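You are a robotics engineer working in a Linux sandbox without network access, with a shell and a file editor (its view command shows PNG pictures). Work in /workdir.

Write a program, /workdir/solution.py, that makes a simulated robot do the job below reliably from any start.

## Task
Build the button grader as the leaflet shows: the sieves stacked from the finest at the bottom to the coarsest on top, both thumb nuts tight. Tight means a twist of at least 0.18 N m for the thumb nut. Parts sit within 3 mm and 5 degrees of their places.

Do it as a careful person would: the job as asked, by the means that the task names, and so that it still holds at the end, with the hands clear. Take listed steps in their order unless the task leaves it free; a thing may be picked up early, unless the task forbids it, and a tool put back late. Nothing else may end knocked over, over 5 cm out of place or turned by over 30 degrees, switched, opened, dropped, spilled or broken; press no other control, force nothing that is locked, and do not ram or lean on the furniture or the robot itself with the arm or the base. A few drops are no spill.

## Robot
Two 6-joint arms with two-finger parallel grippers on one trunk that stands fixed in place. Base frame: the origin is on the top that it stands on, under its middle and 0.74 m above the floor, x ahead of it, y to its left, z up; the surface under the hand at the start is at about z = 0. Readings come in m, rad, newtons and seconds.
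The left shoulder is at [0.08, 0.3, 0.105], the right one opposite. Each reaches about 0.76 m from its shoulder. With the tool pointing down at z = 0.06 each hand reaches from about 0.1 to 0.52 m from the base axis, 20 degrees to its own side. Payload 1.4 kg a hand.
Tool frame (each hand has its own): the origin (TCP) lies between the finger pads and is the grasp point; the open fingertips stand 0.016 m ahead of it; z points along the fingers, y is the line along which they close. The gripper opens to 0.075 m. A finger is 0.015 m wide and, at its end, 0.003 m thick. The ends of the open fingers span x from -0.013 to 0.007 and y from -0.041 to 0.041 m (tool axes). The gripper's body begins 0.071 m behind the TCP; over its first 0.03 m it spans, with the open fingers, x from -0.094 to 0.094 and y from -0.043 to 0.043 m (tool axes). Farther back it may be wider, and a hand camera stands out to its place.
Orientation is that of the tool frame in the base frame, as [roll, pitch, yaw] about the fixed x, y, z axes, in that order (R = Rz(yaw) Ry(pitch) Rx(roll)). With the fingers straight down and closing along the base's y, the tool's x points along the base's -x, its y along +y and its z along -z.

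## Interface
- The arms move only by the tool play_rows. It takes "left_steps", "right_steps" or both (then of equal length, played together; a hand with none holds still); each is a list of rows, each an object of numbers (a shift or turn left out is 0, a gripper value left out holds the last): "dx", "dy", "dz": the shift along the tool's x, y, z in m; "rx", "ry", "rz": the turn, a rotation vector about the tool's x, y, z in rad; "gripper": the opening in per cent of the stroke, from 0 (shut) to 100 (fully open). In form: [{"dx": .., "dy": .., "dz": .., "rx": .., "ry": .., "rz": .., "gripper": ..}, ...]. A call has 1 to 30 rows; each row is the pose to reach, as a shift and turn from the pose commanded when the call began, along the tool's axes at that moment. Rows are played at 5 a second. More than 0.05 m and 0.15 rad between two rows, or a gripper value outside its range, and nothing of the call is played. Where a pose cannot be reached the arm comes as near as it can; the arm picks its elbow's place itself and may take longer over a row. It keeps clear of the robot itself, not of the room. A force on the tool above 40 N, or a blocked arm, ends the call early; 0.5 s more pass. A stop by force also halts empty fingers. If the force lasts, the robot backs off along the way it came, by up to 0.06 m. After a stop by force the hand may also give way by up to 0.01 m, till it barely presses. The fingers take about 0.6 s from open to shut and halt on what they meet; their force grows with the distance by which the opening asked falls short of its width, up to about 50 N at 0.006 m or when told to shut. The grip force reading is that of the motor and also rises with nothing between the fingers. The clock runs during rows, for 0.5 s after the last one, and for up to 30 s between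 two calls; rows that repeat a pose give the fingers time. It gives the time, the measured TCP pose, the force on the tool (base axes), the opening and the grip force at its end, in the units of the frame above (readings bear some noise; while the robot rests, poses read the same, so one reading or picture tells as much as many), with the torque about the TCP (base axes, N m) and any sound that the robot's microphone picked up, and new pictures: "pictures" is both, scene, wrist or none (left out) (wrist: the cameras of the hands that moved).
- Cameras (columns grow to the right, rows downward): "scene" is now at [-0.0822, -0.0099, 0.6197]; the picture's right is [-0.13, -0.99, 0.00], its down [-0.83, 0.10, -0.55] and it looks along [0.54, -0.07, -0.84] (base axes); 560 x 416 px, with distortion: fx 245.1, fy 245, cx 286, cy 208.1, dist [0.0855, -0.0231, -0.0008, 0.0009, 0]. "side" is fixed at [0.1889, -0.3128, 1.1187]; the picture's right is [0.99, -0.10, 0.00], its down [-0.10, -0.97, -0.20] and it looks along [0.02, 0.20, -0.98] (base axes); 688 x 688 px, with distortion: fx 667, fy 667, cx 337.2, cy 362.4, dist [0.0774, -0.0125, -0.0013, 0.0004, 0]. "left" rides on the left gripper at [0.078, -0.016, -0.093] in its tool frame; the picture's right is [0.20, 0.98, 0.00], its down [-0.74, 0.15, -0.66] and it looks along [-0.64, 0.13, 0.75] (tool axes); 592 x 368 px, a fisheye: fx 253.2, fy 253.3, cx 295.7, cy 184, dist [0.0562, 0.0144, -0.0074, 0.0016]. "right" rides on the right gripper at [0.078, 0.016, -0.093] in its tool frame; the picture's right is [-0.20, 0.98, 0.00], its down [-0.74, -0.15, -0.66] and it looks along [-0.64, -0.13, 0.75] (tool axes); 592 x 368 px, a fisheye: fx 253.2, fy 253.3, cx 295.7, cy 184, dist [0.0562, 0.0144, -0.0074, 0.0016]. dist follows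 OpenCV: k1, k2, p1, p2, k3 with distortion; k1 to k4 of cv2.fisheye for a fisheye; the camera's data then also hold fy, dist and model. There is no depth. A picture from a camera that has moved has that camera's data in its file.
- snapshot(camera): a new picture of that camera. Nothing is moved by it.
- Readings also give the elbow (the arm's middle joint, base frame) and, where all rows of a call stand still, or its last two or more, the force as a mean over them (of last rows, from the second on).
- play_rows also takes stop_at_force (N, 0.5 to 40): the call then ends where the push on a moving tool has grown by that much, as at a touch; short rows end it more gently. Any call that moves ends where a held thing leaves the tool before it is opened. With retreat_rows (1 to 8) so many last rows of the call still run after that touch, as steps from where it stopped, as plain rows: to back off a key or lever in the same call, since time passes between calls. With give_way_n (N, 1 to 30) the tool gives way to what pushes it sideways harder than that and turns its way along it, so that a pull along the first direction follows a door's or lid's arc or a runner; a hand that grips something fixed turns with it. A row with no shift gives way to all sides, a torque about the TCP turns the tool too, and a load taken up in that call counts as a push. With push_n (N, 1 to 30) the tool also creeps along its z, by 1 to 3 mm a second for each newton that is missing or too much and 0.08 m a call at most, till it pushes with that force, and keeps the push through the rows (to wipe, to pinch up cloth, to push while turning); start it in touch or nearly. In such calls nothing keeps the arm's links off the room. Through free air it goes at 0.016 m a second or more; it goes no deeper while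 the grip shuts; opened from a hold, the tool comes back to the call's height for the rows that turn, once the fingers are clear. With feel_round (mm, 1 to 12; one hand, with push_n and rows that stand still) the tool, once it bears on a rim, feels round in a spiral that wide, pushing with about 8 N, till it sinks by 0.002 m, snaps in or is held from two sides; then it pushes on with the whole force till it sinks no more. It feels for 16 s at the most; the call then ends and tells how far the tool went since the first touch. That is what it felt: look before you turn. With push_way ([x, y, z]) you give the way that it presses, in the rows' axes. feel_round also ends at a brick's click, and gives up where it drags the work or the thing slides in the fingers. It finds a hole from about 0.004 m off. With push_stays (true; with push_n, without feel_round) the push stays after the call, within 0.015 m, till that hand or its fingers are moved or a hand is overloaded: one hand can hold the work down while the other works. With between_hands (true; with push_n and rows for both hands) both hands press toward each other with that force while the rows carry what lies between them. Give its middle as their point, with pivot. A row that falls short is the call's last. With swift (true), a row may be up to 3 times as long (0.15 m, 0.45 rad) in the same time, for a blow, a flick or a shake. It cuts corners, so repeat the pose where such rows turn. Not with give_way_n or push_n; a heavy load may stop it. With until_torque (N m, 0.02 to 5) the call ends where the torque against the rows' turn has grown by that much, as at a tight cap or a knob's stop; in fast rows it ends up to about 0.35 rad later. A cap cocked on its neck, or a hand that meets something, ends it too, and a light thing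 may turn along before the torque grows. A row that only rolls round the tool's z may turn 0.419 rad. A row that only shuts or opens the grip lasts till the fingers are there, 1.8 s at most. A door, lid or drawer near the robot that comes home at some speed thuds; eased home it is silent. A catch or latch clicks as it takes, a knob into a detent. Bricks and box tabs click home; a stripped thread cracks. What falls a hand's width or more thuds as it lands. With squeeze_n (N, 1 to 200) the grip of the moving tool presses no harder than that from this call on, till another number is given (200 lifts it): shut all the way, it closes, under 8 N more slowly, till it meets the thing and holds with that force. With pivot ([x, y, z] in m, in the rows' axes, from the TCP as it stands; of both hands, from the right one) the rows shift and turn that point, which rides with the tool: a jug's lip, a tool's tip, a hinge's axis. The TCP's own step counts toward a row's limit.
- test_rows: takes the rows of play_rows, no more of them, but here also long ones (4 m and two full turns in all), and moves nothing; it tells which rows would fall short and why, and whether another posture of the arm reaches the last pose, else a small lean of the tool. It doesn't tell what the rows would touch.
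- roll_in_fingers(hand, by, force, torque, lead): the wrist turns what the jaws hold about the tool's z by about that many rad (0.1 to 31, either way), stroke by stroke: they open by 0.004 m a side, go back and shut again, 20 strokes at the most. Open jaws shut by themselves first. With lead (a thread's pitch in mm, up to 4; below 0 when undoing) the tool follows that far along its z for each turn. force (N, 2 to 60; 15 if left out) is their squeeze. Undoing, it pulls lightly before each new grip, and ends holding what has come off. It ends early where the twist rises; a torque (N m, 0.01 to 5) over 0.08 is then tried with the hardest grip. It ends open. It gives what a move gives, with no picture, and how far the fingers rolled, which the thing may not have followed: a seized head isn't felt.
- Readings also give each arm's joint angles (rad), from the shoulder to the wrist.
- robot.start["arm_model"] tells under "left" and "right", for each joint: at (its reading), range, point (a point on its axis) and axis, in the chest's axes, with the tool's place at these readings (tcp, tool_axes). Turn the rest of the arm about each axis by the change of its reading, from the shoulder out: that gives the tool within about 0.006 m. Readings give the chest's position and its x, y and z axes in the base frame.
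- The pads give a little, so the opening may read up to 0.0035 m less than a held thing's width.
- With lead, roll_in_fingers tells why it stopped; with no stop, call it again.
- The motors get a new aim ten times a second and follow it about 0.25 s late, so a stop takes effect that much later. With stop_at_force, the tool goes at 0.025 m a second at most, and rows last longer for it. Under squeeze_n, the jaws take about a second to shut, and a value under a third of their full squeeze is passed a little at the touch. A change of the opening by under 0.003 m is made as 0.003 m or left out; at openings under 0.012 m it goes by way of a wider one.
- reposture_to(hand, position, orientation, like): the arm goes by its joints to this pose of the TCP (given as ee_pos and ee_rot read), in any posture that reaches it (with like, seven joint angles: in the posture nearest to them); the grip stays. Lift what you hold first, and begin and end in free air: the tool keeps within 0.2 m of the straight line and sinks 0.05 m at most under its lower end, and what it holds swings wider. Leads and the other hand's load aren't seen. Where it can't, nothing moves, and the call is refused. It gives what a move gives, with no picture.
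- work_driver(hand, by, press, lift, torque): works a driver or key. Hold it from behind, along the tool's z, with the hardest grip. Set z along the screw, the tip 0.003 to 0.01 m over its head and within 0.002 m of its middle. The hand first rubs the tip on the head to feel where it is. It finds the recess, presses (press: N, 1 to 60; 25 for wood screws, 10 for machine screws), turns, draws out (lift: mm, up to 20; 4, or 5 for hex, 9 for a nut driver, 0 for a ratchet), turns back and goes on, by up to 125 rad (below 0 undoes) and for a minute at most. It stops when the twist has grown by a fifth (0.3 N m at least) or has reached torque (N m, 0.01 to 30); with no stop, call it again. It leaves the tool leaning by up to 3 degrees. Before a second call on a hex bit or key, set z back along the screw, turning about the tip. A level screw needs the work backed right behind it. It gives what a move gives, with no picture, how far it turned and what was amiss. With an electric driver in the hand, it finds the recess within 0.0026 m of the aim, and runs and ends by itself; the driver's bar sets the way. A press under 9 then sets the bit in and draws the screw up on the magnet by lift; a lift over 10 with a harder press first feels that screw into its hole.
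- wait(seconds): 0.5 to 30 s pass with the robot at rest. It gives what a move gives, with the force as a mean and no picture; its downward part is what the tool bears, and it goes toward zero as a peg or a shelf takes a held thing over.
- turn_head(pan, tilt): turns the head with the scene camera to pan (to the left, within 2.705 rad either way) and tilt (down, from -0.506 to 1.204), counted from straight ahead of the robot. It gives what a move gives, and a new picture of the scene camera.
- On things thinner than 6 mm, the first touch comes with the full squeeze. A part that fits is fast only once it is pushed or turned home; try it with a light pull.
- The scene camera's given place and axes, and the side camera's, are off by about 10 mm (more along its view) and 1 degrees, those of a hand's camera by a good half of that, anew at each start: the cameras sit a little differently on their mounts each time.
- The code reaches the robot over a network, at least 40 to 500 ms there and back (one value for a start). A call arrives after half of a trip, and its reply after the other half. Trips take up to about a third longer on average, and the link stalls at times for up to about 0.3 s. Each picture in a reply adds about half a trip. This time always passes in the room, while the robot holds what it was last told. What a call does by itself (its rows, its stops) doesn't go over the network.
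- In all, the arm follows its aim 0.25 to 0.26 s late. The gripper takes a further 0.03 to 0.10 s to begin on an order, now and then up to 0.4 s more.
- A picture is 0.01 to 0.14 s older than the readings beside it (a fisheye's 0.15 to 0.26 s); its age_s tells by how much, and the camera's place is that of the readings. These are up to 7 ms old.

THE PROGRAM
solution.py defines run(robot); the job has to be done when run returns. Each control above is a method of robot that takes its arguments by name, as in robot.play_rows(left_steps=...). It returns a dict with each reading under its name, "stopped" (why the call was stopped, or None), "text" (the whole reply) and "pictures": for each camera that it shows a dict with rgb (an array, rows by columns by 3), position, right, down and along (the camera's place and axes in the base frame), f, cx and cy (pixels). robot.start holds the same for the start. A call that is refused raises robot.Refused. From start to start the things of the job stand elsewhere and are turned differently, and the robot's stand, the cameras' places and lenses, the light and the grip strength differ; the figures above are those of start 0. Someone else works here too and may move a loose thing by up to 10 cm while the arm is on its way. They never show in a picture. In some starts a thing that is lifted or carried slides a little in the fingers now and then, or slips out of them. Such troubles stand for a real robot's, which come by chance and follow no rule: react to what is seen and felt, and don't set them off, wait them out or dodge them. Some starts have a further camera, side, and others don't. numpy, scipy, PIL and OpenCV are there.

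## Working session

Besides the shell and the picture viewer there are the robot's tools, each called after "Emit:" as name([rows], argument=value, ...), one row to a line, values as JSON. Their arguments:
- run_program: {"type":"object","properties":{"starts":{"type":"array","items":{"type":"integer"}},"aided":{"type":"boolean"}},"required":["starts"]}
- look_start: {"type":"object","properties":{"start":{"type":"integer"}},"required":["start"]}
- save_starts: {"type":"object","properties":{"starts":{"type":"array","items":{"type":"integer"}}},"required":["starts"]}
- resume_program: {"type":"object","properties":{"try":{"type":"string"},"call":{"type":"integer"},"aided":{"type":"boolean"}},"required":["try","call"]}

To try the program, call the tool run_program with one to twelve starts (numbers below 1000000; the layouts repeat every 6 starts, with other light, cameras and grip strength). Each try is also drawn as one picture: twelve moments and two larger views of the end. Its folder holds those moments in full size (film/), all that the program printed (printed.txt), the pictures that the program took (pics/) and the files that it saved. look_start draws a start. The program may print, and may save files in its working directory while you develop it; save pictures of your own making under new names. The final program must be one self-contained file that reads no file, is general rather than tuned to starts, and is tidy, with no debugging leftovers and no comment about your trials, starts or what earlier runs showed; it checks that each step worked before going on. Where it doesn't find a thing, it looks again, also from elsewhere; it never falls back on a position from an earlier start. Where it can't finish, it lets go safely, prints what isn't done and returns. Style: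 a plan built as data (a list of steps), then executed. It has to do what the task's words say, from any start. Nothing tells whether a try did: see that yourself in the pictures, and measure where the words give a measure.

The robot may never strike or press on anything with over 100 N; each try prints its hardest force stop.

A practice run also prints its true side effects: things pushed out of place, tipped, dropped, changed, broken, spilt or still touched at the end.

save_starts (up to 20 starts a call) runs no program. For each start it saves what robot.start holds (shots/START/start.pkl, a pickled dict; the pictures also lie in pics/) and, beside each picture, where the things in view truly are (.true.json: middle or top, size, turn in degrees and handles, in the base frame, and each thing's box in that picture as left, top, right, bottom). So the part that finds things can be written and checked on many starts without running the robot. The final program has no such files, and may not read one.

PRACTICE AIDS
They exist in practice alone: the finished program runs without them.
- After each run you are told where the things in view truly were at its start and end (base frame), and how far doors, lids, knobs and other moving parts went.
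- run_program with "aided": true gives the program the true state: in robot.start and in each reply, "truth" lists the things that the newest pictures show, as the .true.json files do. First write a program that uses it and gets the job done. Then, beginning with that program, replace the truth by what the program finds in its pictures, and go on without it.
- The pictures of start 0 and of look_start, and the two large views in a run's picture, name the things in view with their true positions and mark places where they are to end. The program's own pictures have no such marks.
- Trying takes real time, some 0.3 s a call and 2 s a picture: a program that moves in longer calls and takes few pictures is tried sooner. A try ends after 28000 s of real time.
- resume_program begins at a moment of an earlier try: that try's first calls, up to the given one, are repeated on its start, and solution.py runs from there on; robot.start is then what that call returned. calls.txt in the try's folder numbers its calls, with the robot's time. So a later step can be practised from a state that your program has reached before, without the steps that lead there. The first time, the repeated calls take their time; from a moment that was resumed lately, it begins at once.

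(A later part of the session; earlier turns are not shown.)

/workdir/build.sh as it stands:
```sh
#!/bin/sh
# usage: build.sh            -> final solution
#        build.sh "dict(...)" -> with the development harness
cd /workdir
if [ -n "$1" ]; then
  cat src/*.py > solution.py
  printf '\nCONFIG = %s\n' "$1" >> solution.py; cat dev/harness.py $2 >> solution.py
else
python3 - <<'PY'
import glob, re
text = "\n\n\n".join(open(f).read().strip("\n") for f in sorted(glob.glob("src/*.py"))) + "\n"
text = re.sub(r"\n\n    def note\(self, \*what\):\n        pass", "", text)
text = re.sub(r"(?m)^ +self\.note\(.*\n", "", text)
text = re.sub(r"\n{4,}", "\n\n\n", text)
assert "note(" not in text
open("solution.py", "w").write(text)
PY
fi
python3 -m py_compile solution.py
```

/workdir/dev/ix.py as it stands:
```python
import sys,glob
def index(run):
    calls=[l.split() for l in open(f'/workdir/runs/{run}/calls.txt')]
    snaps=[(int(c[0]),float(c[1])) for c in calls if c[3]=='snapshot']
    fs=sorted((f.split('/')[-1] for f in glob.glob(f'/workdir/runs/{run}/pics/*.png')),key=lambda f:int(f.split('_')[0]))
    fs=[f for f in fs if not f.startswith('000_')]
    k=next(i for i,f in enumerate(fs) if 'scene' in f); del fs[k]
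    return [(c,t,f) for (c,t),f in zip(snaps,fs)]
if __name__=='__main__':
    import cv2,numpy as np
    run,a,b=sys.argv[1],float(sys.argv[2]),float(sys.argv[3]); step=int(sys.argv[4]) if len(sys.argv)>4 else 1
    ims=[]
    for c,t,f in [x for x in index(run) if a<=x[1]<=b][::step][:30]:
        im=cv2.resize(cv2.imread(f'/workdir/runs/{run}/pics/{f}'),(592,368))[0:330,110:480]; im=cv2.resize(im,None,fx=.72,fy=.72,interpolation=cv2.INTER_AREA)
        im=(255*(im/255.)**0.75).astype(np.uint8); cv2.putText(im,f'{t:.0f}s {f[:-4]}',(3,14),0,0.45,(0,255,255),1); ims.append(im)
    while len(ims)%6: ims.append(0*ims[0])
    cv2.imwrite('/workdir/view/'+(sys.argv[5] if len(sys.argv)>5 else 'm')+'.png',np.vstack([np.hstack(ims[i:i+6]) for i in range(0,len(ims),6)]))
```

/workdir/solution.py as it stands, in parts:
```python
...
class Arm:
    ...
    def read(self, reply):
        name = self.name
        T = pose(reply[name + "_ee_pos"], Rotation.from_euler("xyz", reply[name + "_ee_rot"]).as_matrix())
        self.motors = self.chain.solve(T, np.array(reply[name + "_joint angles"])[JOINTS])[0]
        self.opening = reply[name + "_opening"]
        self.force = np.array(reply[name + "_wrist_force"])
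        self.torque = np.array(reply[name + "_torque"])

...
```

View /workdir/view/m1.png

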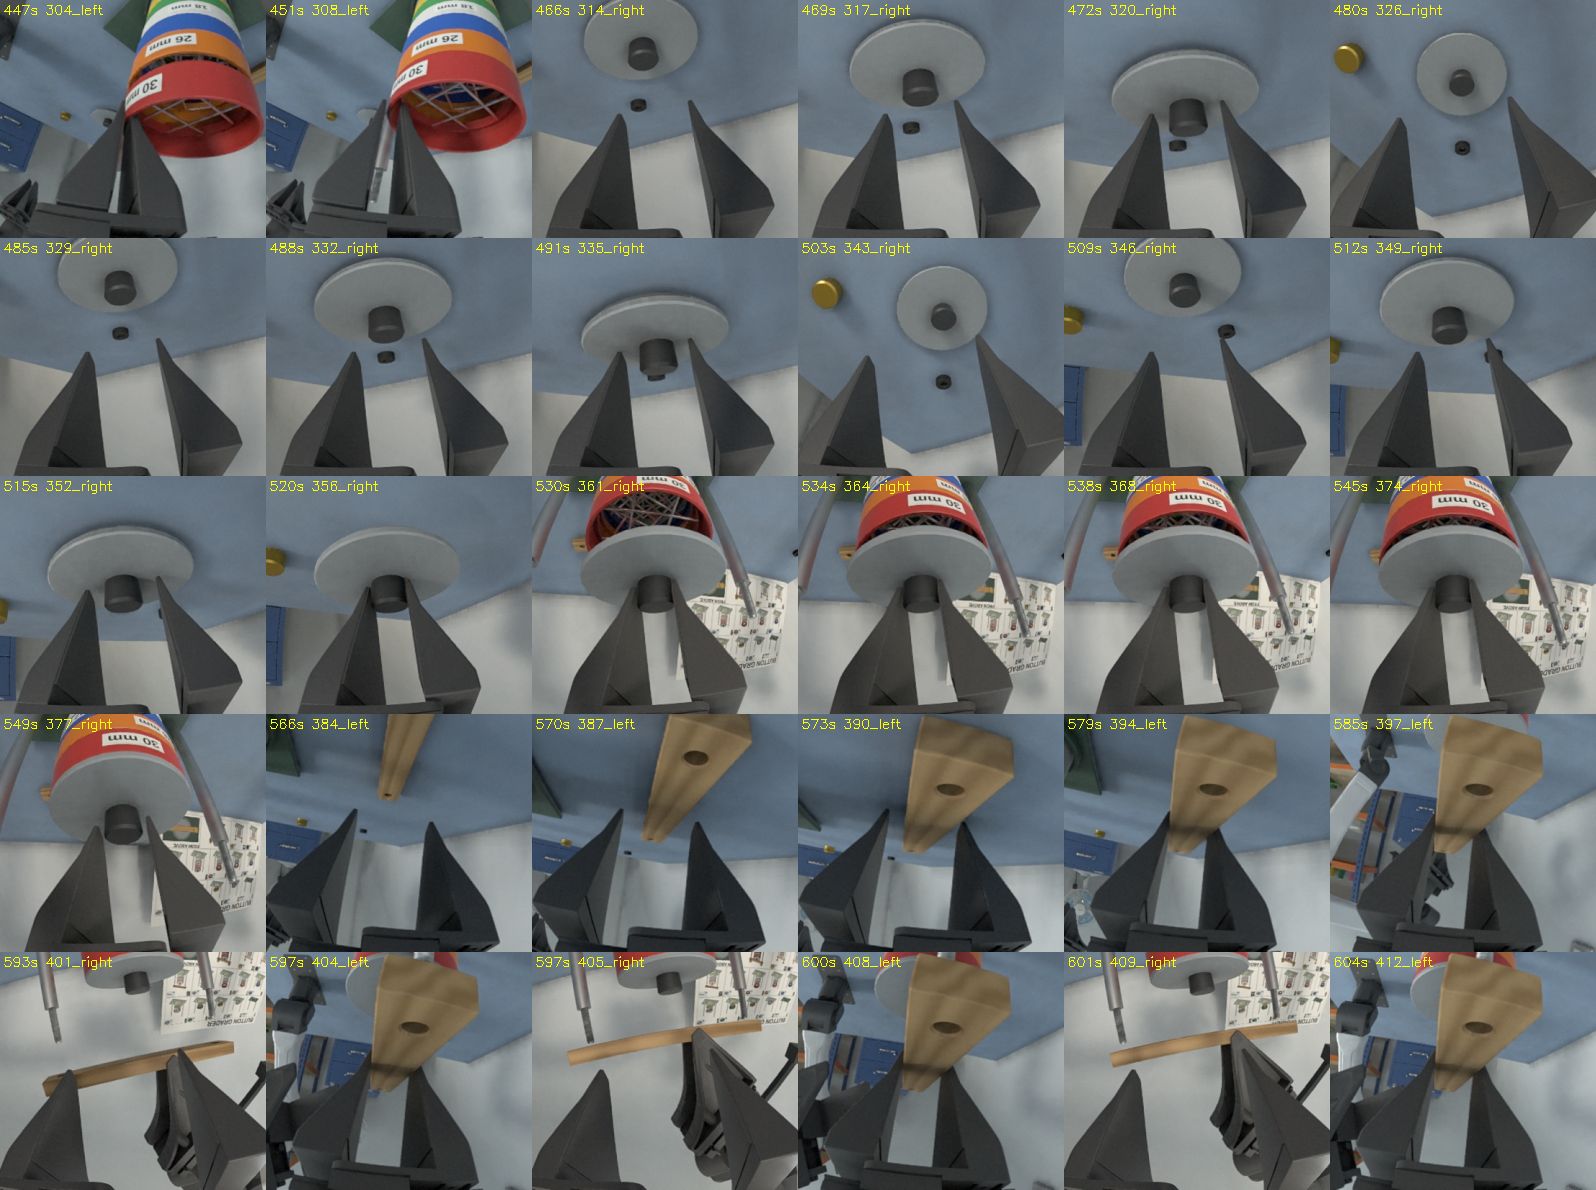

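View /workdir/view/m3.png

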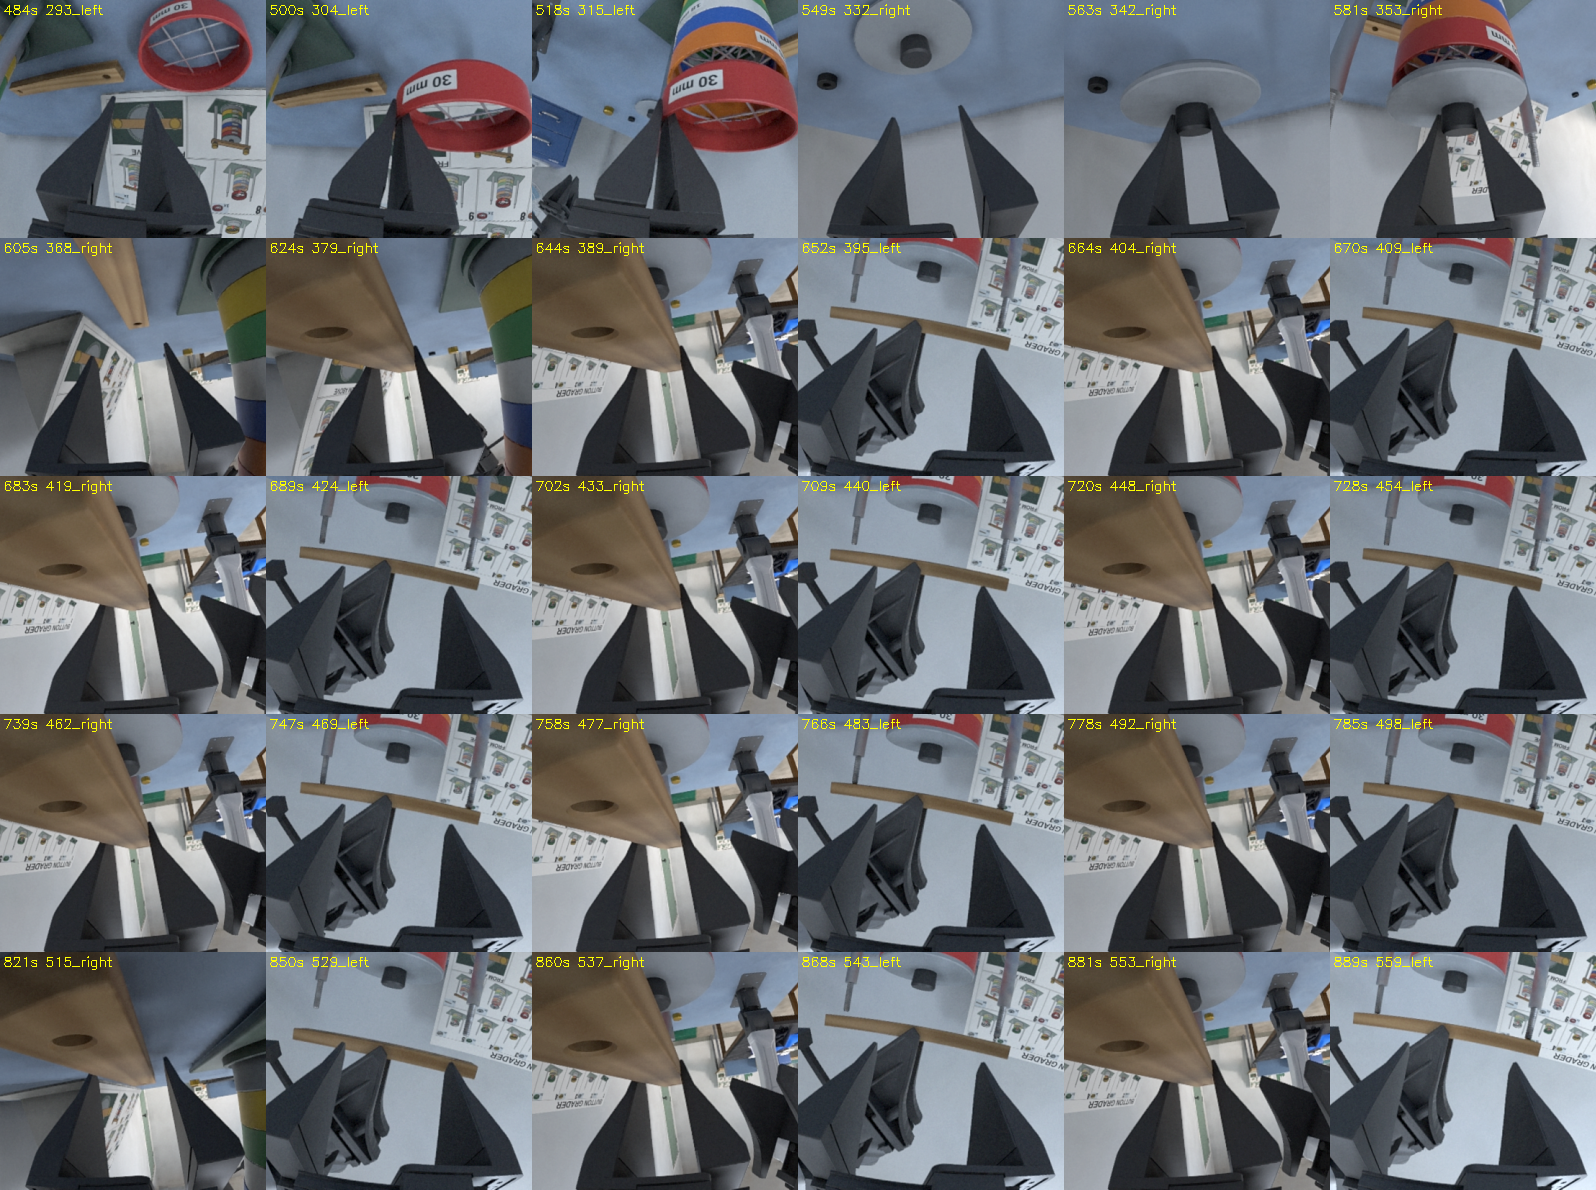

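View /workdir/view/m2.png

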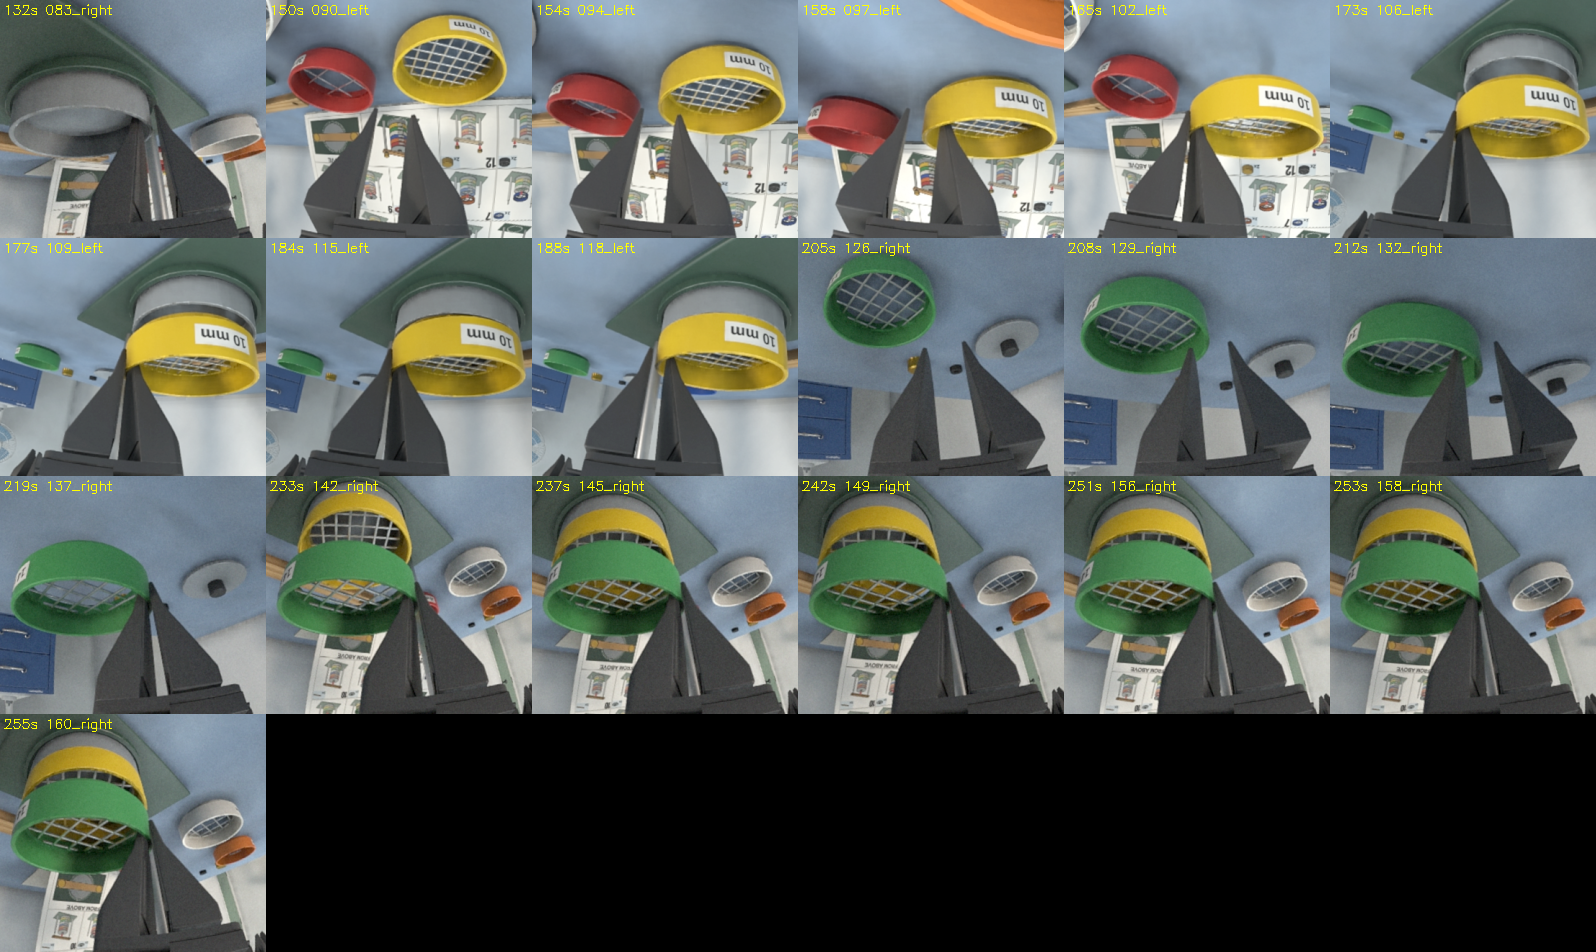

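```bash
cd /workdir
./build.sh "dict()"
```

```text
(no output)
```

Emit:
run_program(starts=[92003,6575], aided=true)

```text
start 92003: the program ran to its end; ended at 1941 s after 909 calls; force stops 0; side effects: none; picture: runs/036_start92003/film.png
truly, at the start (base frame, m): grader base middle [0.282, -0.072, 0.118], turned -91.0 degrees; catch pan middle [0.248, -0.253, 0.013], turned -96.0 degrees; sieve middle [0.368, 0.26, 0.015], turned -117.0 degrees; sieve middle [0.212, -0.4, 0.015], turned -100.0 degrees; sieve middle [0.228, 0.121, 0.015], turned -87.0 degrees; sieve middle [0.426, -0.24, 0.015], turned -75.0 degrees; sieve middle [0.224, 0.295, 0.015], turned -91.0 degrees; sieve middle [0.368, 0.13, 0.015], turned -72.0 degrees; grader lid middle [0.398, -0.384, 0.014], turned -72.0 degrees; clamp bar middle [0.398, -0.06, 0.007], turned -90.0 degrees; rubber washer middle [0.345, 0.406, 0.005], turned -60.0 degrees; rubber washer middle [0.394, -0.494, 0.005], turned -129.0 degrees; thumb nut middle [0.28, 0.383, 0.009], turned -71.0 degrees; thumb nut middle [0.315, -0.502, 0.009], turned -75.0 degrees; leaflet middle [0.548, 0.197, 0.133], turned -90.0 degrees
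truly, at the end (base frame, m): grader base middle [0.281, -0.072, 0.118], turned -90.0 degrees; catch pan middle [0.28, -0.072, 0.022], turned -114.0 degrees; sieve middle [0.28, -0.072, 0.044], turned -147.0 degrees; sieve middle [0.28, -0.072, 0.068], turned 5.0 degrees; sieve middle [0.28, -0.073, 0.092], turned -87.0 degrees; sieve middle [0.28, -0.072, 0.116], turned -49.0 degrees; sieve middle [0.279, -0.072, 0.14], turned -166.0 degrees; sieve middle [0.28, -0.072, 0.164], turned -101.0 degrees; grader lid middle [0.28, -0.072, 0.187], turned -14.0 degrees; clamp bar middle [0.281, -0.072, 0.209], turned -90.0 degrees; rubber washer middle [0.28, 0.014, 0.221], turned -151.0 degrees; rubber washer middle [0.281, -0.158, 0.221], turned -32.0 degrees; thumb nut middle [0.281, 0.014, 0.235], turned -142.0 degrees; thumb nut middle [0.28, -0.158, 0.235], turned 9.0 degrees; leaflet middle [0.548, 0.197, 0.133], turned -90.0 degrees
truly, parts that move: light switch rocker turns from -7 (shut) to 7 (open) degrees: 7 at the start, 7 to 7 on the way, 7 at the end
[335] Trying to put the bar over the studs: the bar is no longer where it was.
[909] The grader is built.
[909] END t=1941 pics=220 cpu=177 real=5900

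start 6575: the program ran to its end; ended at 1930 s after 892 calls; force stops 0; side effects: none; picture: runs/036_start6575/film.png
truly, at the start (base frame, m): grader base middle [0.282, -0.072, 0.118], turned -91.0 degrees; catch pan middle [0.248, -0.253, 0.013], turned -96.0 degrees; sieve middle [0.368, 0.26, 0.015], turned -117.0 degrees; sieve middle [0.212, -0.4, 0.015], turned -100.0 degrees; sieve middle [0.228, 0.121, 0.015], turned -87.0 degrees; sieve middle [0.426, -0.24, 0.015], turned -75.0 degrees; sieve middle [0.224, 0.295, 0.015], turned -91.0 degrees; sieve middle [0.368, 0.13, 0.015], turned -72.0 degrees; grader lid middle [0.398, -0.384, 0.014], turned -72.0 degrees; clamp bar middle [0.398, -0.06, 0.007], turned -90.0 degrees; rubber washer middle [0.345, 0.406, 0.005], turned -60.0 degrees; rubber washer middle [0.394, -0.494, 0.005], turned -129.0 degrees; thumb nut middle [0.28, 0.383, 0.009], turned -71.0 degrees; thumb nut middle [0.315, -0.502, 0.009], turned -75.0 degrees; leaflet middle [0.548, 0.197, 0.133], turned -90.0 degrees
truly, at the end (base frame, m): grader base middle [0.282, -0.072, 0.118], turned -91.0 degrees; catch pan middle [0.281, -0.072, 0.022], turned -115.0 degrees; sieve middle [0.281, -0.073, 0.044], turned 153.0 degrees; sieve middle [0.28, -0.073, 0.068], turned 2.0 degrees; sieve middle [0.28, -0.073, 0.092], turned -89.0 degrees; sieve middle [0.28, -0.073, 0.116], turned -51.0 degrees; sieve middle [0.28, -0.072, 0.14], turned -168.0 degrees; sieve middle [0.28, -0.072, 0.164], turned -101.0 degrees; grader lid middle [0.281, -0.072, 0.187], turned -14.0 degrees; clamp bar middle [0.281, -0.072, 0.209], turned -92.0 degrees; rubber washer middle [0.283, 0.014, 0.221], turned -152.0 degrees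; rubber washer middle [0.279, -0.158, 0.221], turned -31.0 degrees; thumb nut middle [0.284, 0.014, 0.235], turned -144.0 degrees; thumb nut middle [0.28, -0.158, 0.235], turned 10.0 degrees; leaflet middle [0.548, 0.197, 0.133], turned -90.0 degrees
truly, parts that move: light switch rocker turns from -7 (shut) to 7 (open) degrees: 7 at the start, 7 to 7 on the way, 7 at the end
[73] Trying to stack the yellow sieve: the yellow sieve is no longer where it was.
[892] The grader is built.
[892] END t=1930 pics=216 cpu=181 real=6269
```

```bash
cd /workdir && cp dev/final_v2.py solution.py; for r in 036_start92003 036_start6575; do echo == $r; sed -n '/STEP 16/,$p' runs/$r/log.txt | awk '/STEP/{print; next} /turned/{t=$4" "$5" h="$(NF-1)} /nut true/{printf "%s>%s | ", t, $8} ' ; echo; done; cat > dev/tq.py <<'EOF'
import re,sys,glob,numpy as np
for f in sorted(glob.glob('/workdir/runs/03[36]_*/log.txt')):
    log=open(f).read()
    for part in re.split(r'STEP 1[67] ',log)[1:]:
        rows=[(m[0],float(m[1]),float(m[2])) for m in re.findall(r'turned (\w+) ([-\d.]+) \[.*\] \[.*\] ([-\d.]+)',part)]
        base=np.median([t for s,t,h in rows if h>2.5])
        print(f.split('/')[-2],part[12:17],f'open {rows[0][1]:.2f} base {base:.2f} sd {np.std([t for s,t,h in rows if h>2.5]):.3f} n={len(rows)}',' '.join(f'{s}:{t-base:.2f}' for s,t,h in rows[-7:]))
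EOF
python3 dev/tq.py
```

```text
== 036_start92003
[582 1081s] STEP 16 tighten the left nut t=1081 pics=168 cpu=130 real=2224
>169.0 | >169.0 | None 0.13 h=7.78>169.0 | 25 0.15 h=7.73>51.0 | 25 0.16 h=7.48>-68.0 | 25 0.17 h=6.86>172.0 | 25 0.13 h=6.44>53.0 | 25 0.14 h=5.94>-67.0 | 25 0.14 h=5.49>173.0 | 25 0.15 h=5.07>55.0 | 25 0.14 h=4.76>-65.0 | 25 0.14 h=4.25>175.0 | 25 0.15 h=4.02>56.0 | 25 0.16 h=3.74>-64.0 | 25 0.18 h=3.34>176.0 | 25 0.16 h=2.81>57.0 | 25 0.15 h=2.35>-63.0 | 25 0.16 h=2.04>177.0 | 25 0.15 h=1.57>57.0 | 25 0.17 h=1.0>-3.0 | 25 0.16 h=0.86>-62.0 | 25 0.19 h=0.67>-122.0 | 25 0.3 h=0.22>-138.0 | 33 0.41 h=0.27>-142.0 | 33 0.37 h=0.28>-142.0 | [741 1502s] STEP 17 tighten the right nut t=1502 pics=193 cpu=150 real=3924
37 0.43 h=0.24>-36.0 | 37 0.43 h=0.24>-36.0 | None 0.16 h=7.51>-36.0 | 25 0.16 h=7.69>-136.0 | 25 0.18 h=7.22>125.0 | 25 0.15 h=7.05>26.0 | 25 0.22 h=6.52>-72.0 | 25 0.17 h=6.19>-172.0 | 25 0.17 h=5.87>88.0 | 25 0.19 h=5.55>-9.0 | 25 0.15 h=5.17>-109.0 | 25 0.17 h=4.81>151.0 | 25 0.17 h=4.42>53.0 | 25 0.19 h=4.04>-46.0 | 25 0.19 h=3.67>-145.0 | 25 0.18 h=3.51>116.0 | 25 0.16 h=3.13>18.0 | 25 0.15 h=2.67>-82.0 | 25 0.14 h=2.32>178.0 | 25 0.17 h=2.04>80.0 | 25 0.18 h=1.77>-19.0 | 25 0.15 h=1.41>-119.0 | 25 0.17 h=1.14>-179.0 | 25 0.16 h=0.75>122.0 | 25 0.16 h=0.6>62.0 | 25 0.35 h=0.5>16.0 | 33 0.44 h=0.35>10.0 | [908 1936s] STEP 18 take the hands clear t=1936 pics=220 cpu=177 real=5894

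== 036_start6575
[562 1058s] STEP 16 tighten the left nut t=1058 pics=164 cpu=135 real=2255
>167.0 | >167.0 | None 0.16 h=7.76>167.0 | 25 0.14 h=7.74>48.0 | 25 0.15 h=7.28>-70.0 | 25 0.15 h=6.94>171.0 | 25 0.15 h=6.47>53.0 | 25 0.14 h=6.08>-66.0 | 25 0.15 h=5.69>174.0 | 25 0.12 h=5.29>56.0 | 25 0.13 h=5.0>-64.0 | 25 0.14 h=4.52>175.0 | 25 0.16 h=4.13>56.0 | 25 0.17 h=3.65>-63.0 | 25 0.17 h=3.25>177.0 | 25 0.15 h=2.78>58.0 | 25 0.16 h=2.34>-62.0 | 25 0.15 h=1.96>179.0 | 25 0.14 h=1.44>59.0 | 25 0.11 h=1.18>-1.0 | 25 0.15 h=1.01>-61.0 | 25 0.21 h=0.72>-121.0 | 25 0.38 h=0.59>-141.0 | 33 0.41 h=0.55>-143.0 | 37 0.43 h=0.53>-144.0 | [724 1487s] STEP 17 tighten the right nut t=1487 pics=189 cpu=154 real=4204
37 0.41 h=0.54>-34.0 | 37 0.41 h=0.54>-34.0 | None 0.17 h=7.65>-34.0 | 25 0.18 h=7.55>-133.0 | 25 0.14 h=7.22>127.0 | 25 0.16 h=6.84>28.0 | 25 0.17 h=6.52>-71.0 | 25 0.17 h=6.16>-171.0 | 25 0.16 h=5.87>88.0 | 25 0.15 h=5.45>-6.0 | 25 0.18 h=5.06>-105.0 | 25 0.16 h=4.8>154.0 | 25 0.21 h=4.45>56.0 | 25 0.16 h=4.2>-43.0 | 25 0.16 h=3.8>-142.0 | 25 0.16 h=3.43>118.0 | 25 0.15 h=3.11>20.0 | 25 0.18 h=2.77>-79.0 | 25 0.19 h=2.31>-180.0 | 25 0.16 h=1.99>84.0 | 25 0.21 h=1.69>-15.0 | 25 0.16 h=1.24>-116.0 | 25 0.19 h=1.08>-175.0 | 25 0.16 h=0.98>125.0 | 25 0.17 h=0.78>65.0 | 25 0.3 h=0.56>19.0 | 33 0.5 h=0.45>11.0 | [891 1925s] STEP 18 take the hands clear t=1925 pics=216 cpu=181 real=6263

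033_start36 left  open 0.09 base 0.14 sd 0.022 n=25 25:0.03 25:-0.01 25:-0.02 25:0.04 25:0.22 33:0.34 33:0.30
033_start36 right open 0.17 base 0.16 sd 0.018 n=29 25:-0.02 25:0.01 25:0.11 33:0.26 37:0.26 41:0.44 41:0.47
033_start46 left  open 0.14 base 0.16 sd 0.024 n=26 25:0.02 25:0.01 25:0.01 25:0.00 25:0.21 33:0.31 33:0.42
033_start46 right open 0.13 base 0.16 sd 0.014 n=25 25:0.00 25:0.06 25:0.02 25:0.02 25:0.23 33:0.44 33:0.29
033_start49 left  open 0.17 base 0.15 sd 0.017 n=26 25:-0.02 25:0.04 25:0.06 25:0.20 33:0.22 37:0.35 37:0.34
033_start49 right open 0.13 base 0.18 sd 0.028 n=29 25:-0.02 25:-0.02 25:0.01 25:0.02 25:0.27 33:0.35 33:0.38
033_start50 left  open 0.11 base 0.15 sd 0.024 n=25 25:-0.03 25:-0.04 25:-0.01 25:0.06 25:0.30 33:0.36 33:0.33
033_start50 right open 0.11 base 0.14 sd 0.022 n=31 25:0.13 33:0.26 37:0.16 41:0.22 45:0.28 45:0.25 49:0.39
033_start51 left  open 0.16 base 0.17 sd 0.021 n=25 25:-0.04 25:-0.04 25:-0.03 25:0.06 25:0.24 33:0.40 33:0.42
033_start51 right open 0.13 base 0.15 sd 0.026 n=29 25:0.03 25:0.01 25:0.03 25:0.07 25:0.34 33:0.41 33:0.37
033_start52 left  open 0.13 base 0.17 sd 0.025 n=25 25:0.00 25:-0.04 25:-0.02 25:-0.01 25:0.26 33:0.43 33:0.50
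033_start52 right open 0.16 base 0.16 sd 0.022 n=24 25:0.01 25:0.07 25:0.00 25:0.00 25:0.15 33:0.47 33:0.36
033_start53 left  open 0.16 base 0.16 sd 0.014 n=28 25:0.05 25:0.10 25:0.12 33:0.15 37:0.26 41:0.30 41:0.28
033_start53 right open 0.14 base 0.16 sd 0.020 n=27 25:0.02 25:0.01 25:0.11 33:0.16 37:0.33 37:0.25 41:0.27
033_start54 left  open 0.16 base 0.14 sd 0.020 n=25 25:0.02 25:0.00 25:-0.02 25:0.01 25:0.32 33:0.41 33:0.35
033_start54 right open 0.16 base 0.15 sd 0.014 n=26 25:0.01 25:0.01 25:0.02 25:-0.03 25:0.27 33:0.30 33:0.36
033_start55 left  open 0.15 base 0.15 sd 0.017 n=25 25:-0.03 25:-0.03 25:-0.03 25:0.30 33:0.22 37:0.31 37:0.32
033_start55 right open 0.14 base 0.17 sd 0.018 n=29 25:0.01 25:-0.01 25:0.00 25:0.09 25:0.13 33:0.29 33:0.39
033_start56 left  open 0.11 base 0.12 sd 0.019 n=25 25:0.02 25:0.04 25:0.09 25:0.01 25:0.21 33:0.39 33:0.34
033_start56 right open 0.12 base 0.14 sd 0.018 n=27 25:-0.02 25:0.02 25:0.02 25:0.33 33:0.29 33:0.25 37:0.29
033_start57 left  open 0.15 base 0.15 sd 0.019 n=24 25:-0.04 25:0.03 25:0.03 25:0.03 25:0.18 33:0.41 33:0.37
033_start57 right open 0.16 base 0.16 sd 0.017 n=28 25:-0.03 25:0.01 25:0.02 25:0.02 25:0.23 33:0.35 33:0.33
036_start6575 left  open 0.16 base 0.15 sd 0.014 n=24 25:-0.04 25:0.00 25:0.06 25:0.23 33:0.26 37:0.28 37:0.26
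036_start6575 right open 0.17 base 0.16 sd 0.016 n=26 25:0.00 25:0.03 25:0.00 25:0.01 25:0.14 33:0.34 33:0.28
036_start92003 left  open 0.13 base 0.15 sd 0.014 n=24 25:0.02 25:0.01 25:0.04 25:0.15 33:0.26 33:0.22 37:0.28
036_start92003 right open 0.16 base 0.17 sd 0.018 n=26 25:-0.02 25:0.00 25:-0.01 25:-0.01 25:0.18 33:0.27 33:0.31
```

```bash
cd /workdir && python3 - <<'EOF'
import sys; sys.path.insert(0,'dev')
from ix import index
import json
I=index('035_start92003')
calls=[l.split() for l in open('runs/035_start92003/calls.txt')]
T={int(c[0]):(float(c[1]),c[3]) for c in calls}
last=None
for (c,t,f),(c2,_,_) in zip(I,I[1:]):
    if t>1200:
        d=[round(T[k][0]-T[k-1][0],1) for k in range(c+1,c2) if T[k][1]=='play_rows']
        print(c,t,f,d)
EOF
python3 dev/ix.py 035_start92003 1500 2100 2 m1
```

```text
640 1213.5 697_left.png [2.5, 3.0, 5.2, 2.2, 4.7]
647 1232.7 705_left.png [2.5, 1.6, 3.2, 5.2, 2.3, 4.6]
655 1253.7 713_left.png [2.3, 1.7, 3.0, 5.2, 2.3, 4.6]
663 1274.4 721_left.png [2.4, 3.2, 5.3, 2.2, 4.6]
670 1293.8 728_left.png [2.4, 1.6, 3.1, 5.2, 2.2, 4.7]
678 1314.6 737_left.png [4.0, 5.2, 2.2, 4.9]
684 1332.5 743_left.png [4.0, 5.3, 2.7, 4.6]
690 1350.7 749_left.png [2.3, 1.7, 3.0, 5.2, 2.3, 4.6]
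698 1371.4 758_left.png [2.4, 3.1, 5.2, 2.2, 4.7]
705 1390.6 765_left.png [3.8, 5.3, 2.2, 4.7]
711 1408.2 771_left.png [3.9, 5.2, 2.3, 4.6]
717 1425.8 777_left.png [4.3, 5.4, 2.2, 4.6]
723 1444.0 784_left.png [4.2, 5.3, 2.2, 4.6]
729 1462.0 790_left.png [3.8, 5.2, 2.3, 4.6]
735 1479.5 796_left.png [4.1, 5.3, 2.2, 4.6]
741 1497.4 802_left.png [3.9, 5.2, 2.2, 3.1]
747 1513.4 808_left.png [2.5, 3.4, 3.2, 2.3, 3.0]
754 1529.4 816_left.png [2.7, 3.0, 3.2, 2.3, 3.0]
761 1545.2 823_left.png [2.4, 3.2, 3.3, 2.2, 3.0]
768 1561.0 830_left.png [2.4, 3.3, 3.2, 2.2, 3.0]
775 1576.8 837_left.png [2.5, 3.4, 3.2, 2.2, 3.1]
782 1592.8 844_left.png [2.5, 3.0, 3.2, 2.2, 3.1]
789 1608.4 852_left.png [2.3, 3.2, 3.3, 2.2, 3.0]
796 1624.1 859_left.png [2.6, 3.0, 3.2, 2.3, 3.0]
803 1639.8 866_left.png [2.7, 3.2, 3.3, 2.2, 3.0]
810 1655.8 873_left.png [2.8, 3.0, 3.2, 2.2, 3.1]
817 1671.7 880_left.png [2.5, 3.2, 3.3, 2.2, 3.0]
824 1687.5 888_left.png [2.4, 3.0, 3.2, 2.2, 3.1]
831 1703.0 895_left.png [2.3, 3.2, 3.2, 2.2, 3.1]
838 1718.6 902_left.png [2.6, 1.6, 3.3, 3.2, 2.2, 3.1]
846 1736.2 910_left.png [2.8, 3.0, 3.2, 2.3, 3.0]
853 1752.1 917_left.png [2.8, 3.2, 3.2, 2.3, 3.0]
860 1768.2 924_left.png [2.4, 3.1, 3.2, 2.2, 3.1]
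867 1783.8 932_left.png [2.6, 3.2, 3.3, 2.2, 3.0]
874 1799.8 939_left.png [2.6, 3.1, 3.2, 2.2, 3.1]
881 1815.6 946_left.png [2.4, 3.1, 3.2, 2.2, 3.0]
888 1831.2 953_left.png [2.5, 1.6, 3.1, 3.4, 2.2, 3.0]
896 1848.7 961_left.png [2.5, 3.1, 3.2, 2.2, 3.1]
903 1864.4 968_left.png [2.4, 1.6, 3.3, 3.2, 2.2, 3.1]
911 1881.8 977_left.png [2.7, 3.0, 3.2, 2.3, 3.0]
918 1897.6 984_left.png [2.7, 3.2, 3.3, 2.2, 3.0]
925 1913.6 991_left.png [2.7, 3.2, 3.3, 2.2, 3.0]
932 1929.7 998_left.png [2.5, 3.2, 3.3, 2.2, 3.0]
939 1945.5 1005_left.png [2.6, 3.2, 3.2, 2.3, 3.0]
946 1961.4 1012_left.png [2.6, 3.5, 3.2, 2.2, 3.1, 1.8, 1.9]
955 1981.3 1022_left.png [2.8, 2.8]
959 1988.5 1026_left.png [2.7, 4.6, 2.0, 3.0]
965 2002.4 1032_left.png [4.0, 3.3, 2.2, 2.2]
971 2015.8 1038_left.png [2.5, 2.8, 2.2, 2.2, 2.2]
978 2029.3 1045_left.png [3.9, 2.2, 2.2, 2.3]
984 2041.5 1051_left.png [2.6, 2.6, 2.3, 2.2, 2.4]
991 2055.2 1058_left.png [2.7, 1.6, 2.8, 2.3, 2.2, 2.2]
999 2070.6 1066_left.png [2.7, 1.6, 2.9, 2.2, 2.2, 2.8, 1.9, 5.8, 4.3]
1010 2098.6 1078_right.png [2.7, 2.6]
1014 2105.5 1082_right.png [2.7, 4.4, 2.0, 4.1]
1020 2120.3 1088_right.png [2.7, 3.1, 4.4, 2.2, 4.1]
1027 2138.4 1095_right.png [4.2, 4.5, 2.2, 4.0]
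1033 2154.9 1101_right.png [4.3, 4.4, 2.2, 4.1]
1039 2171.5 1107_right.png [4.1, 4.4, 2.2, 4.1]
1045 2187.9 1114_right.png [4.3, 4.5, 2.2, 4.0]
1051 2204.5 1120_right.png [4.5, 4.4, 2.3, 4.0]
1057 2221.3 1126_right.png [4.2, 4.5, 2.2, 4.0]
1063 2237.9 1132_right.png [4.2, 4.4, 2.2, 4.1]
1069 2254.4 1138_right.png [4.3, 4.5, 2.2, 4.0]
1075 2271.1 1144_right.png [3.7, 4.7, 2.2, 4.0]
1081 2287.4 1150_right.png [4.2, 4.4, 2.2, 4.0]
1087 2303.9 1157_right.png [4.7, 4.5, 2.2, 4.0]
1093 2320.9 1163_right.png [4.3, 4.4, 2.2, 4.0]
1099 2337.5 1169_right.png [4.2, 4.4, 2.2, 4.1]
1105 2354.0 1175_right.png [4.1, 4.4, 2.7, 4.0]
1111 2370.8 1181_right.png [4.1, 4.4, 2.3, 4.0]
1117 2387.2 1187_right.png [4.1, 4.4, 2.3, 4.0]
1123 2403.6 1193_right.png [3.8, 4.4, 2.2, 2.9]
1129 2418.5 1199_right.png [4.1, 3.2, 2.2, 2.9]
1135 2432.5 1206_right.png [4.2, 3.3, 2.4, 2.9]
1141 2446.9 1212_right.png [3.8, 3.2, 2.3, 2.8]
1147 2460.6 1218_right.png [4.0, 3.2, 2.2, 3.0]
1153 2474.6 1224_right.png [3.8, 3.2, 2.2, 2.9]
1159 2488.3 1230_right.png [4.3, 3.2, 2.2, 2.1]
1165 2501.7 1236_right.png [3.7, 2.3, 2.2, 2.1]
```

View /workdir/view/m1.png

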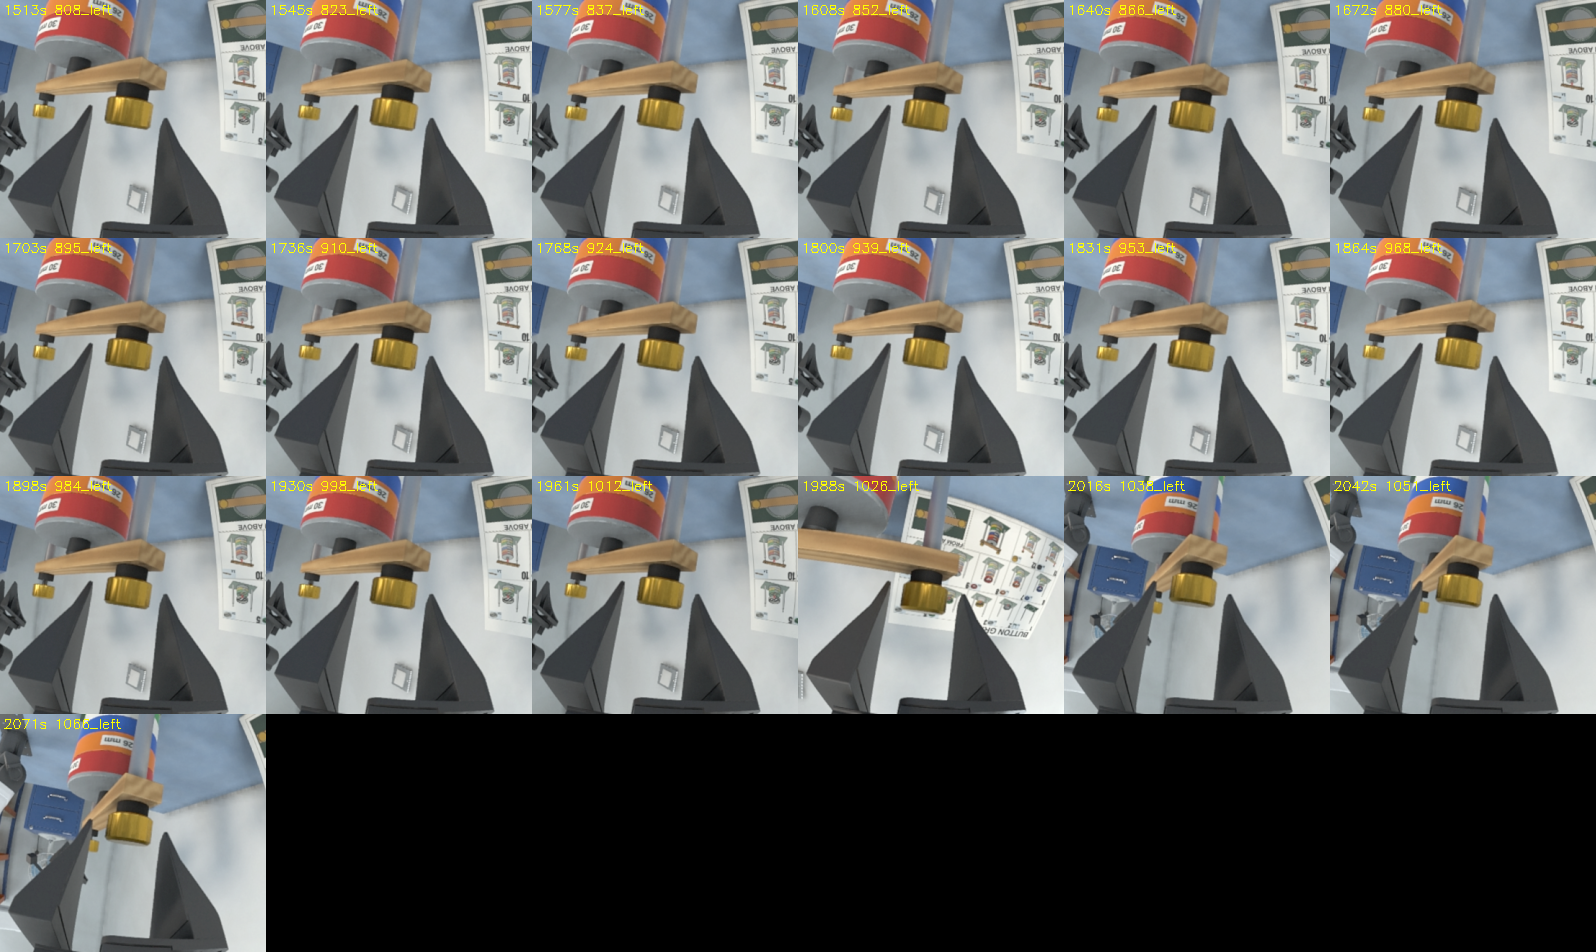

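```bash
cd /workdir && for r in runs/03[36]_*; do echo "$r $(sed -n '/STEP 11/,/STEP 12/p' $r/log.txt | grep chose | awk '{print $5,$6,$7}' | tr '\n' ';') tries $(sed -n '/STEP 11/,/STEP 12/p' $r/log.txt | grep -c tried)"; done; sed -n '/STEP 11/,/STEP 12/p' runs/036_start6575/log.txt | cut -c1-230 | sed 's/ [a-z]* sieve:[0-9.]*//g'
```

```text
runs/033_start36 left 140.0 [-28.1; tries 1
runs/033_start46 left 135.0 [-8.8; tries 1
runs/033_start48 left 140.0 [-28.1; tries 0
runs/033_start49 right 140.0 [-28.1; tries 1
runs/033_start50 left 140.0 [-28.1; tries 1
runs/033_start51 right 140.0 [-8.1; tries 1
runs/033_start52 left 135.0 [-8.8; tries 1
runs/033_start53 right 135.0 [-8.8; tries 1
runs/033_start54 left 140.0 [-28.1; tries 1
runs/033_start55 right 140.0 [-28.1; tries 1
runs/033_start56 left 140.0 [-28.1; tries 1
runs/033_start57 right 140.0 [-8.1; tries 1
runs/036_start6575 right 135.0 [-8.8; tries 1
runs/036_start92003 right 135.0 [-8.8;left 135.0 [-28.8; tries 1
[314 601s] STEP 11 put the bar over the studs t=601 pics=82 cpu=80 real=1009
[314 601s]    chose 4.03 right 135.0 [-8.8  0.0 16.6  0.0  0.0  0.0] 50.0
[317 608s]    look right base:0.72 bar:1.00 | base [ 3.7 -4.4  0.4] tilt 0.2/0 yaw -0.9; bar [ 5.1 -5.9 -0.1] tilt 0.1/0 yaw -1.0;
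[320 612s]    look right base:0.71 bar:0.90 | base [ 3.3 -3.8  0.4] tilt 0.2/0 yaw -0.9; bar [ 3.8 -8.2 -0.1] tilt 0.1/0 yaw -1.1;
[323 616s]    look right base:0.56 bar:0.74 left nut:0.49 | base [ 3.6 -3.6  0.4] tilt 0.1/0 yaw -0.8; bar [ 4.8 -8.2 -0.2] tilt 0.1/0 yaw -2.3;
[329 626s]    look right base:0.77 bar:0.89 | bar [ 4.0 -5.2  1.2] tilt 0.9/0 yaw -1.2; base [ 3.6 -3.7  0.4] tilt 0.1/0 yaw -0.8;
[332 633s]    look right base:1.00 bar:0.85 | bar [ 2.7 -4.8 -0.1] tilt 0.2/1 yaw -1.2; base [ 3.6 -3.6  0.4] tilt 0.1/0 yaw -0.9;
[335 642s]    look left base:0.91 | bar [ 3.3 -4.1  0.8] tilt 0.2/1 yaw -1.2; base [ 4.0 -3.6  0.4] tilt 0.1/0 yaw -0.9;
[339 646s]    look right left base:1.00 bar:0.98 | bar [ 3.3 -3.0 -0.5] tilt 0.4/1 yaw -0.9; base [ 3.8 -3.7  0.4] tilt 0.1/0 yaw -1.0;
[339 646s]    hover [-1.6 -0.0  2.7 -0.2 -0.2 -0.0]
[344 653s]    look right left base:0.92 bar:1.00 | bar [ 3.4 -3.6 -0.1] tilt 0.4/0 yaw -1.1; base [ 3.5 -3.7  0.4] tilt 0.1/0 yaw -1.0;
[344 653s]    hover [-1.0  0.1 -0.8  0.3  0.4  0.1]
[349 660s]    look right left base:1.00 bar:1.00 | bar [ 3.5 -3.9 -0.2] tilt 0.2/0 yaw -1.0; base [ 3.4 -3.7  0.4] tilt 0.1/0 yaw -1.1;
[349 660s]    hover [-0.2  0.3 -0.6  0.1  0.3 -0.0]
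[351 665s]    felt -5.11
[355 668s]    look right left bar:1.00 base:0.94 | bar [ 4.1 -3.3 -0.2] tilt 1.9/2 yaw -0.9; base [ 3.4 -3.8  0.4] tilt 0.1/0 yaw -1.1;
[355 668s]    tried 11.0 -9.16 [-0.1, -0.1, 1.2, 0.7, 0.0, 0.3]
[360 677s]    look right left base:0.93 bar:0.95 | base [ 3.5 -4.0  0.4] tilt 0.1/0 yaw -1.0; bar [ 3.2 -3.7 -0.7] tilt 0.1/0 yaw -1.0;
[360 677s]    sits [ 0.2 -0.6  0.2] 0.19 0.33 0.95
[362 683s] STEP 12 put the left washer on t=683 pics=98 cpu=91 real=1228
```

```bash
cd /workdir && python3 - <<'EOF'
import sys; sys.path.insert(0,'dev')
from ix import index
import cv2,numpy as np
I=[x for x in index('035_start6575') if 620<x[1]<1250]
print(' | '.join(f'{t:.0f} {f[:-4]}' for c,t,f in I))
EOF
```

```text
624 379_right | 632 382_right | 640 386_left | 644 389_right | 645 390_left | 651 394_right | 652 395_left | 658 399_right | 659 400_left | 664 404_right | 665 405_left | 669 408_right | 670 409_left | 676 414_right | 677 415_left | 683 419_right | 684 420_left | 688 423_right | 689 424_left | 695 428_right | 696 429_left | 702 433_right | 703 434_left | 708 438_right | 709 440_left | 713 443_right | 714 444_left | 720 448_right | 722 449_left | 727 453_right | 728 454_left | 734 458_right | 735 459_left | 739 462_right | 740 463_left | 746 467_right | 747 469_left | 752 473_right | 754 474_left | 758 477_right | 758 478_left | 765 482_right | 766 483_left | 771 487_right | 772 488_left | 778 492_right | 779 493_left | 784 497_right | 785 498_left | 813 509_right | 817 512_right | 821 515_right | 834 523_right | 841 526_right | 850 529_left | 854 532_right | 855 533_left | 860 537_right | 862 538_left | 867 542_right | 868 543_left | 874 548_right | 875 549_left | 881 553_right | 882 554_left | 888 558_right | 889 559_left | 894 563_right | 895 564_left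 | 901 568_right | 902 569_left | 908 573_right | 908 574_left | 914 578_right | 915 579_left | 921 584_right | 922 585_left | 928 589_right | 928 590_left | 934 594_right | 935 595_left | 939 598_right | 940 599_left | 946 603_right | 947 604_left | 953 608_right | 954 609_left | 958 612_right | 958 613_left | 964 617_right | 965 618_left | 970 623_right | 972 624_left | 976 627_right | 976 628_left | 982 632_right | 983 633_left | 1020 645_left | 1025 648_left | 1029 651_left | 1035 655_left | 1042 658_left | 1050 661_right | 1055 664_left | 1056 665_right | 1060 668_left | 1060 669_right | 1068 674_left | 1069 675_right | 1079 680_left | 1080 681_right | 1101 687_left | 1105 690_left | 1108 693_left | 1116 697_left | 1124 700_left | 1133 704_right | 1138 707_left | 1139 708_right | 1143 711_left | 1144 712_right | 1150 716_left | 1151 717_right | 1155 720_left | 1156 721_right | 1164 726_left | 1165 727_right | 1173 731_left | 1175 732_right | 1194 739_right | 1199 742_right | 1202 745_right | 1215 752_right | 1224 755_right | 1232 758_left | 1237 761_right | 1238 762_left | 1244 766_right | 1245 767_left
```

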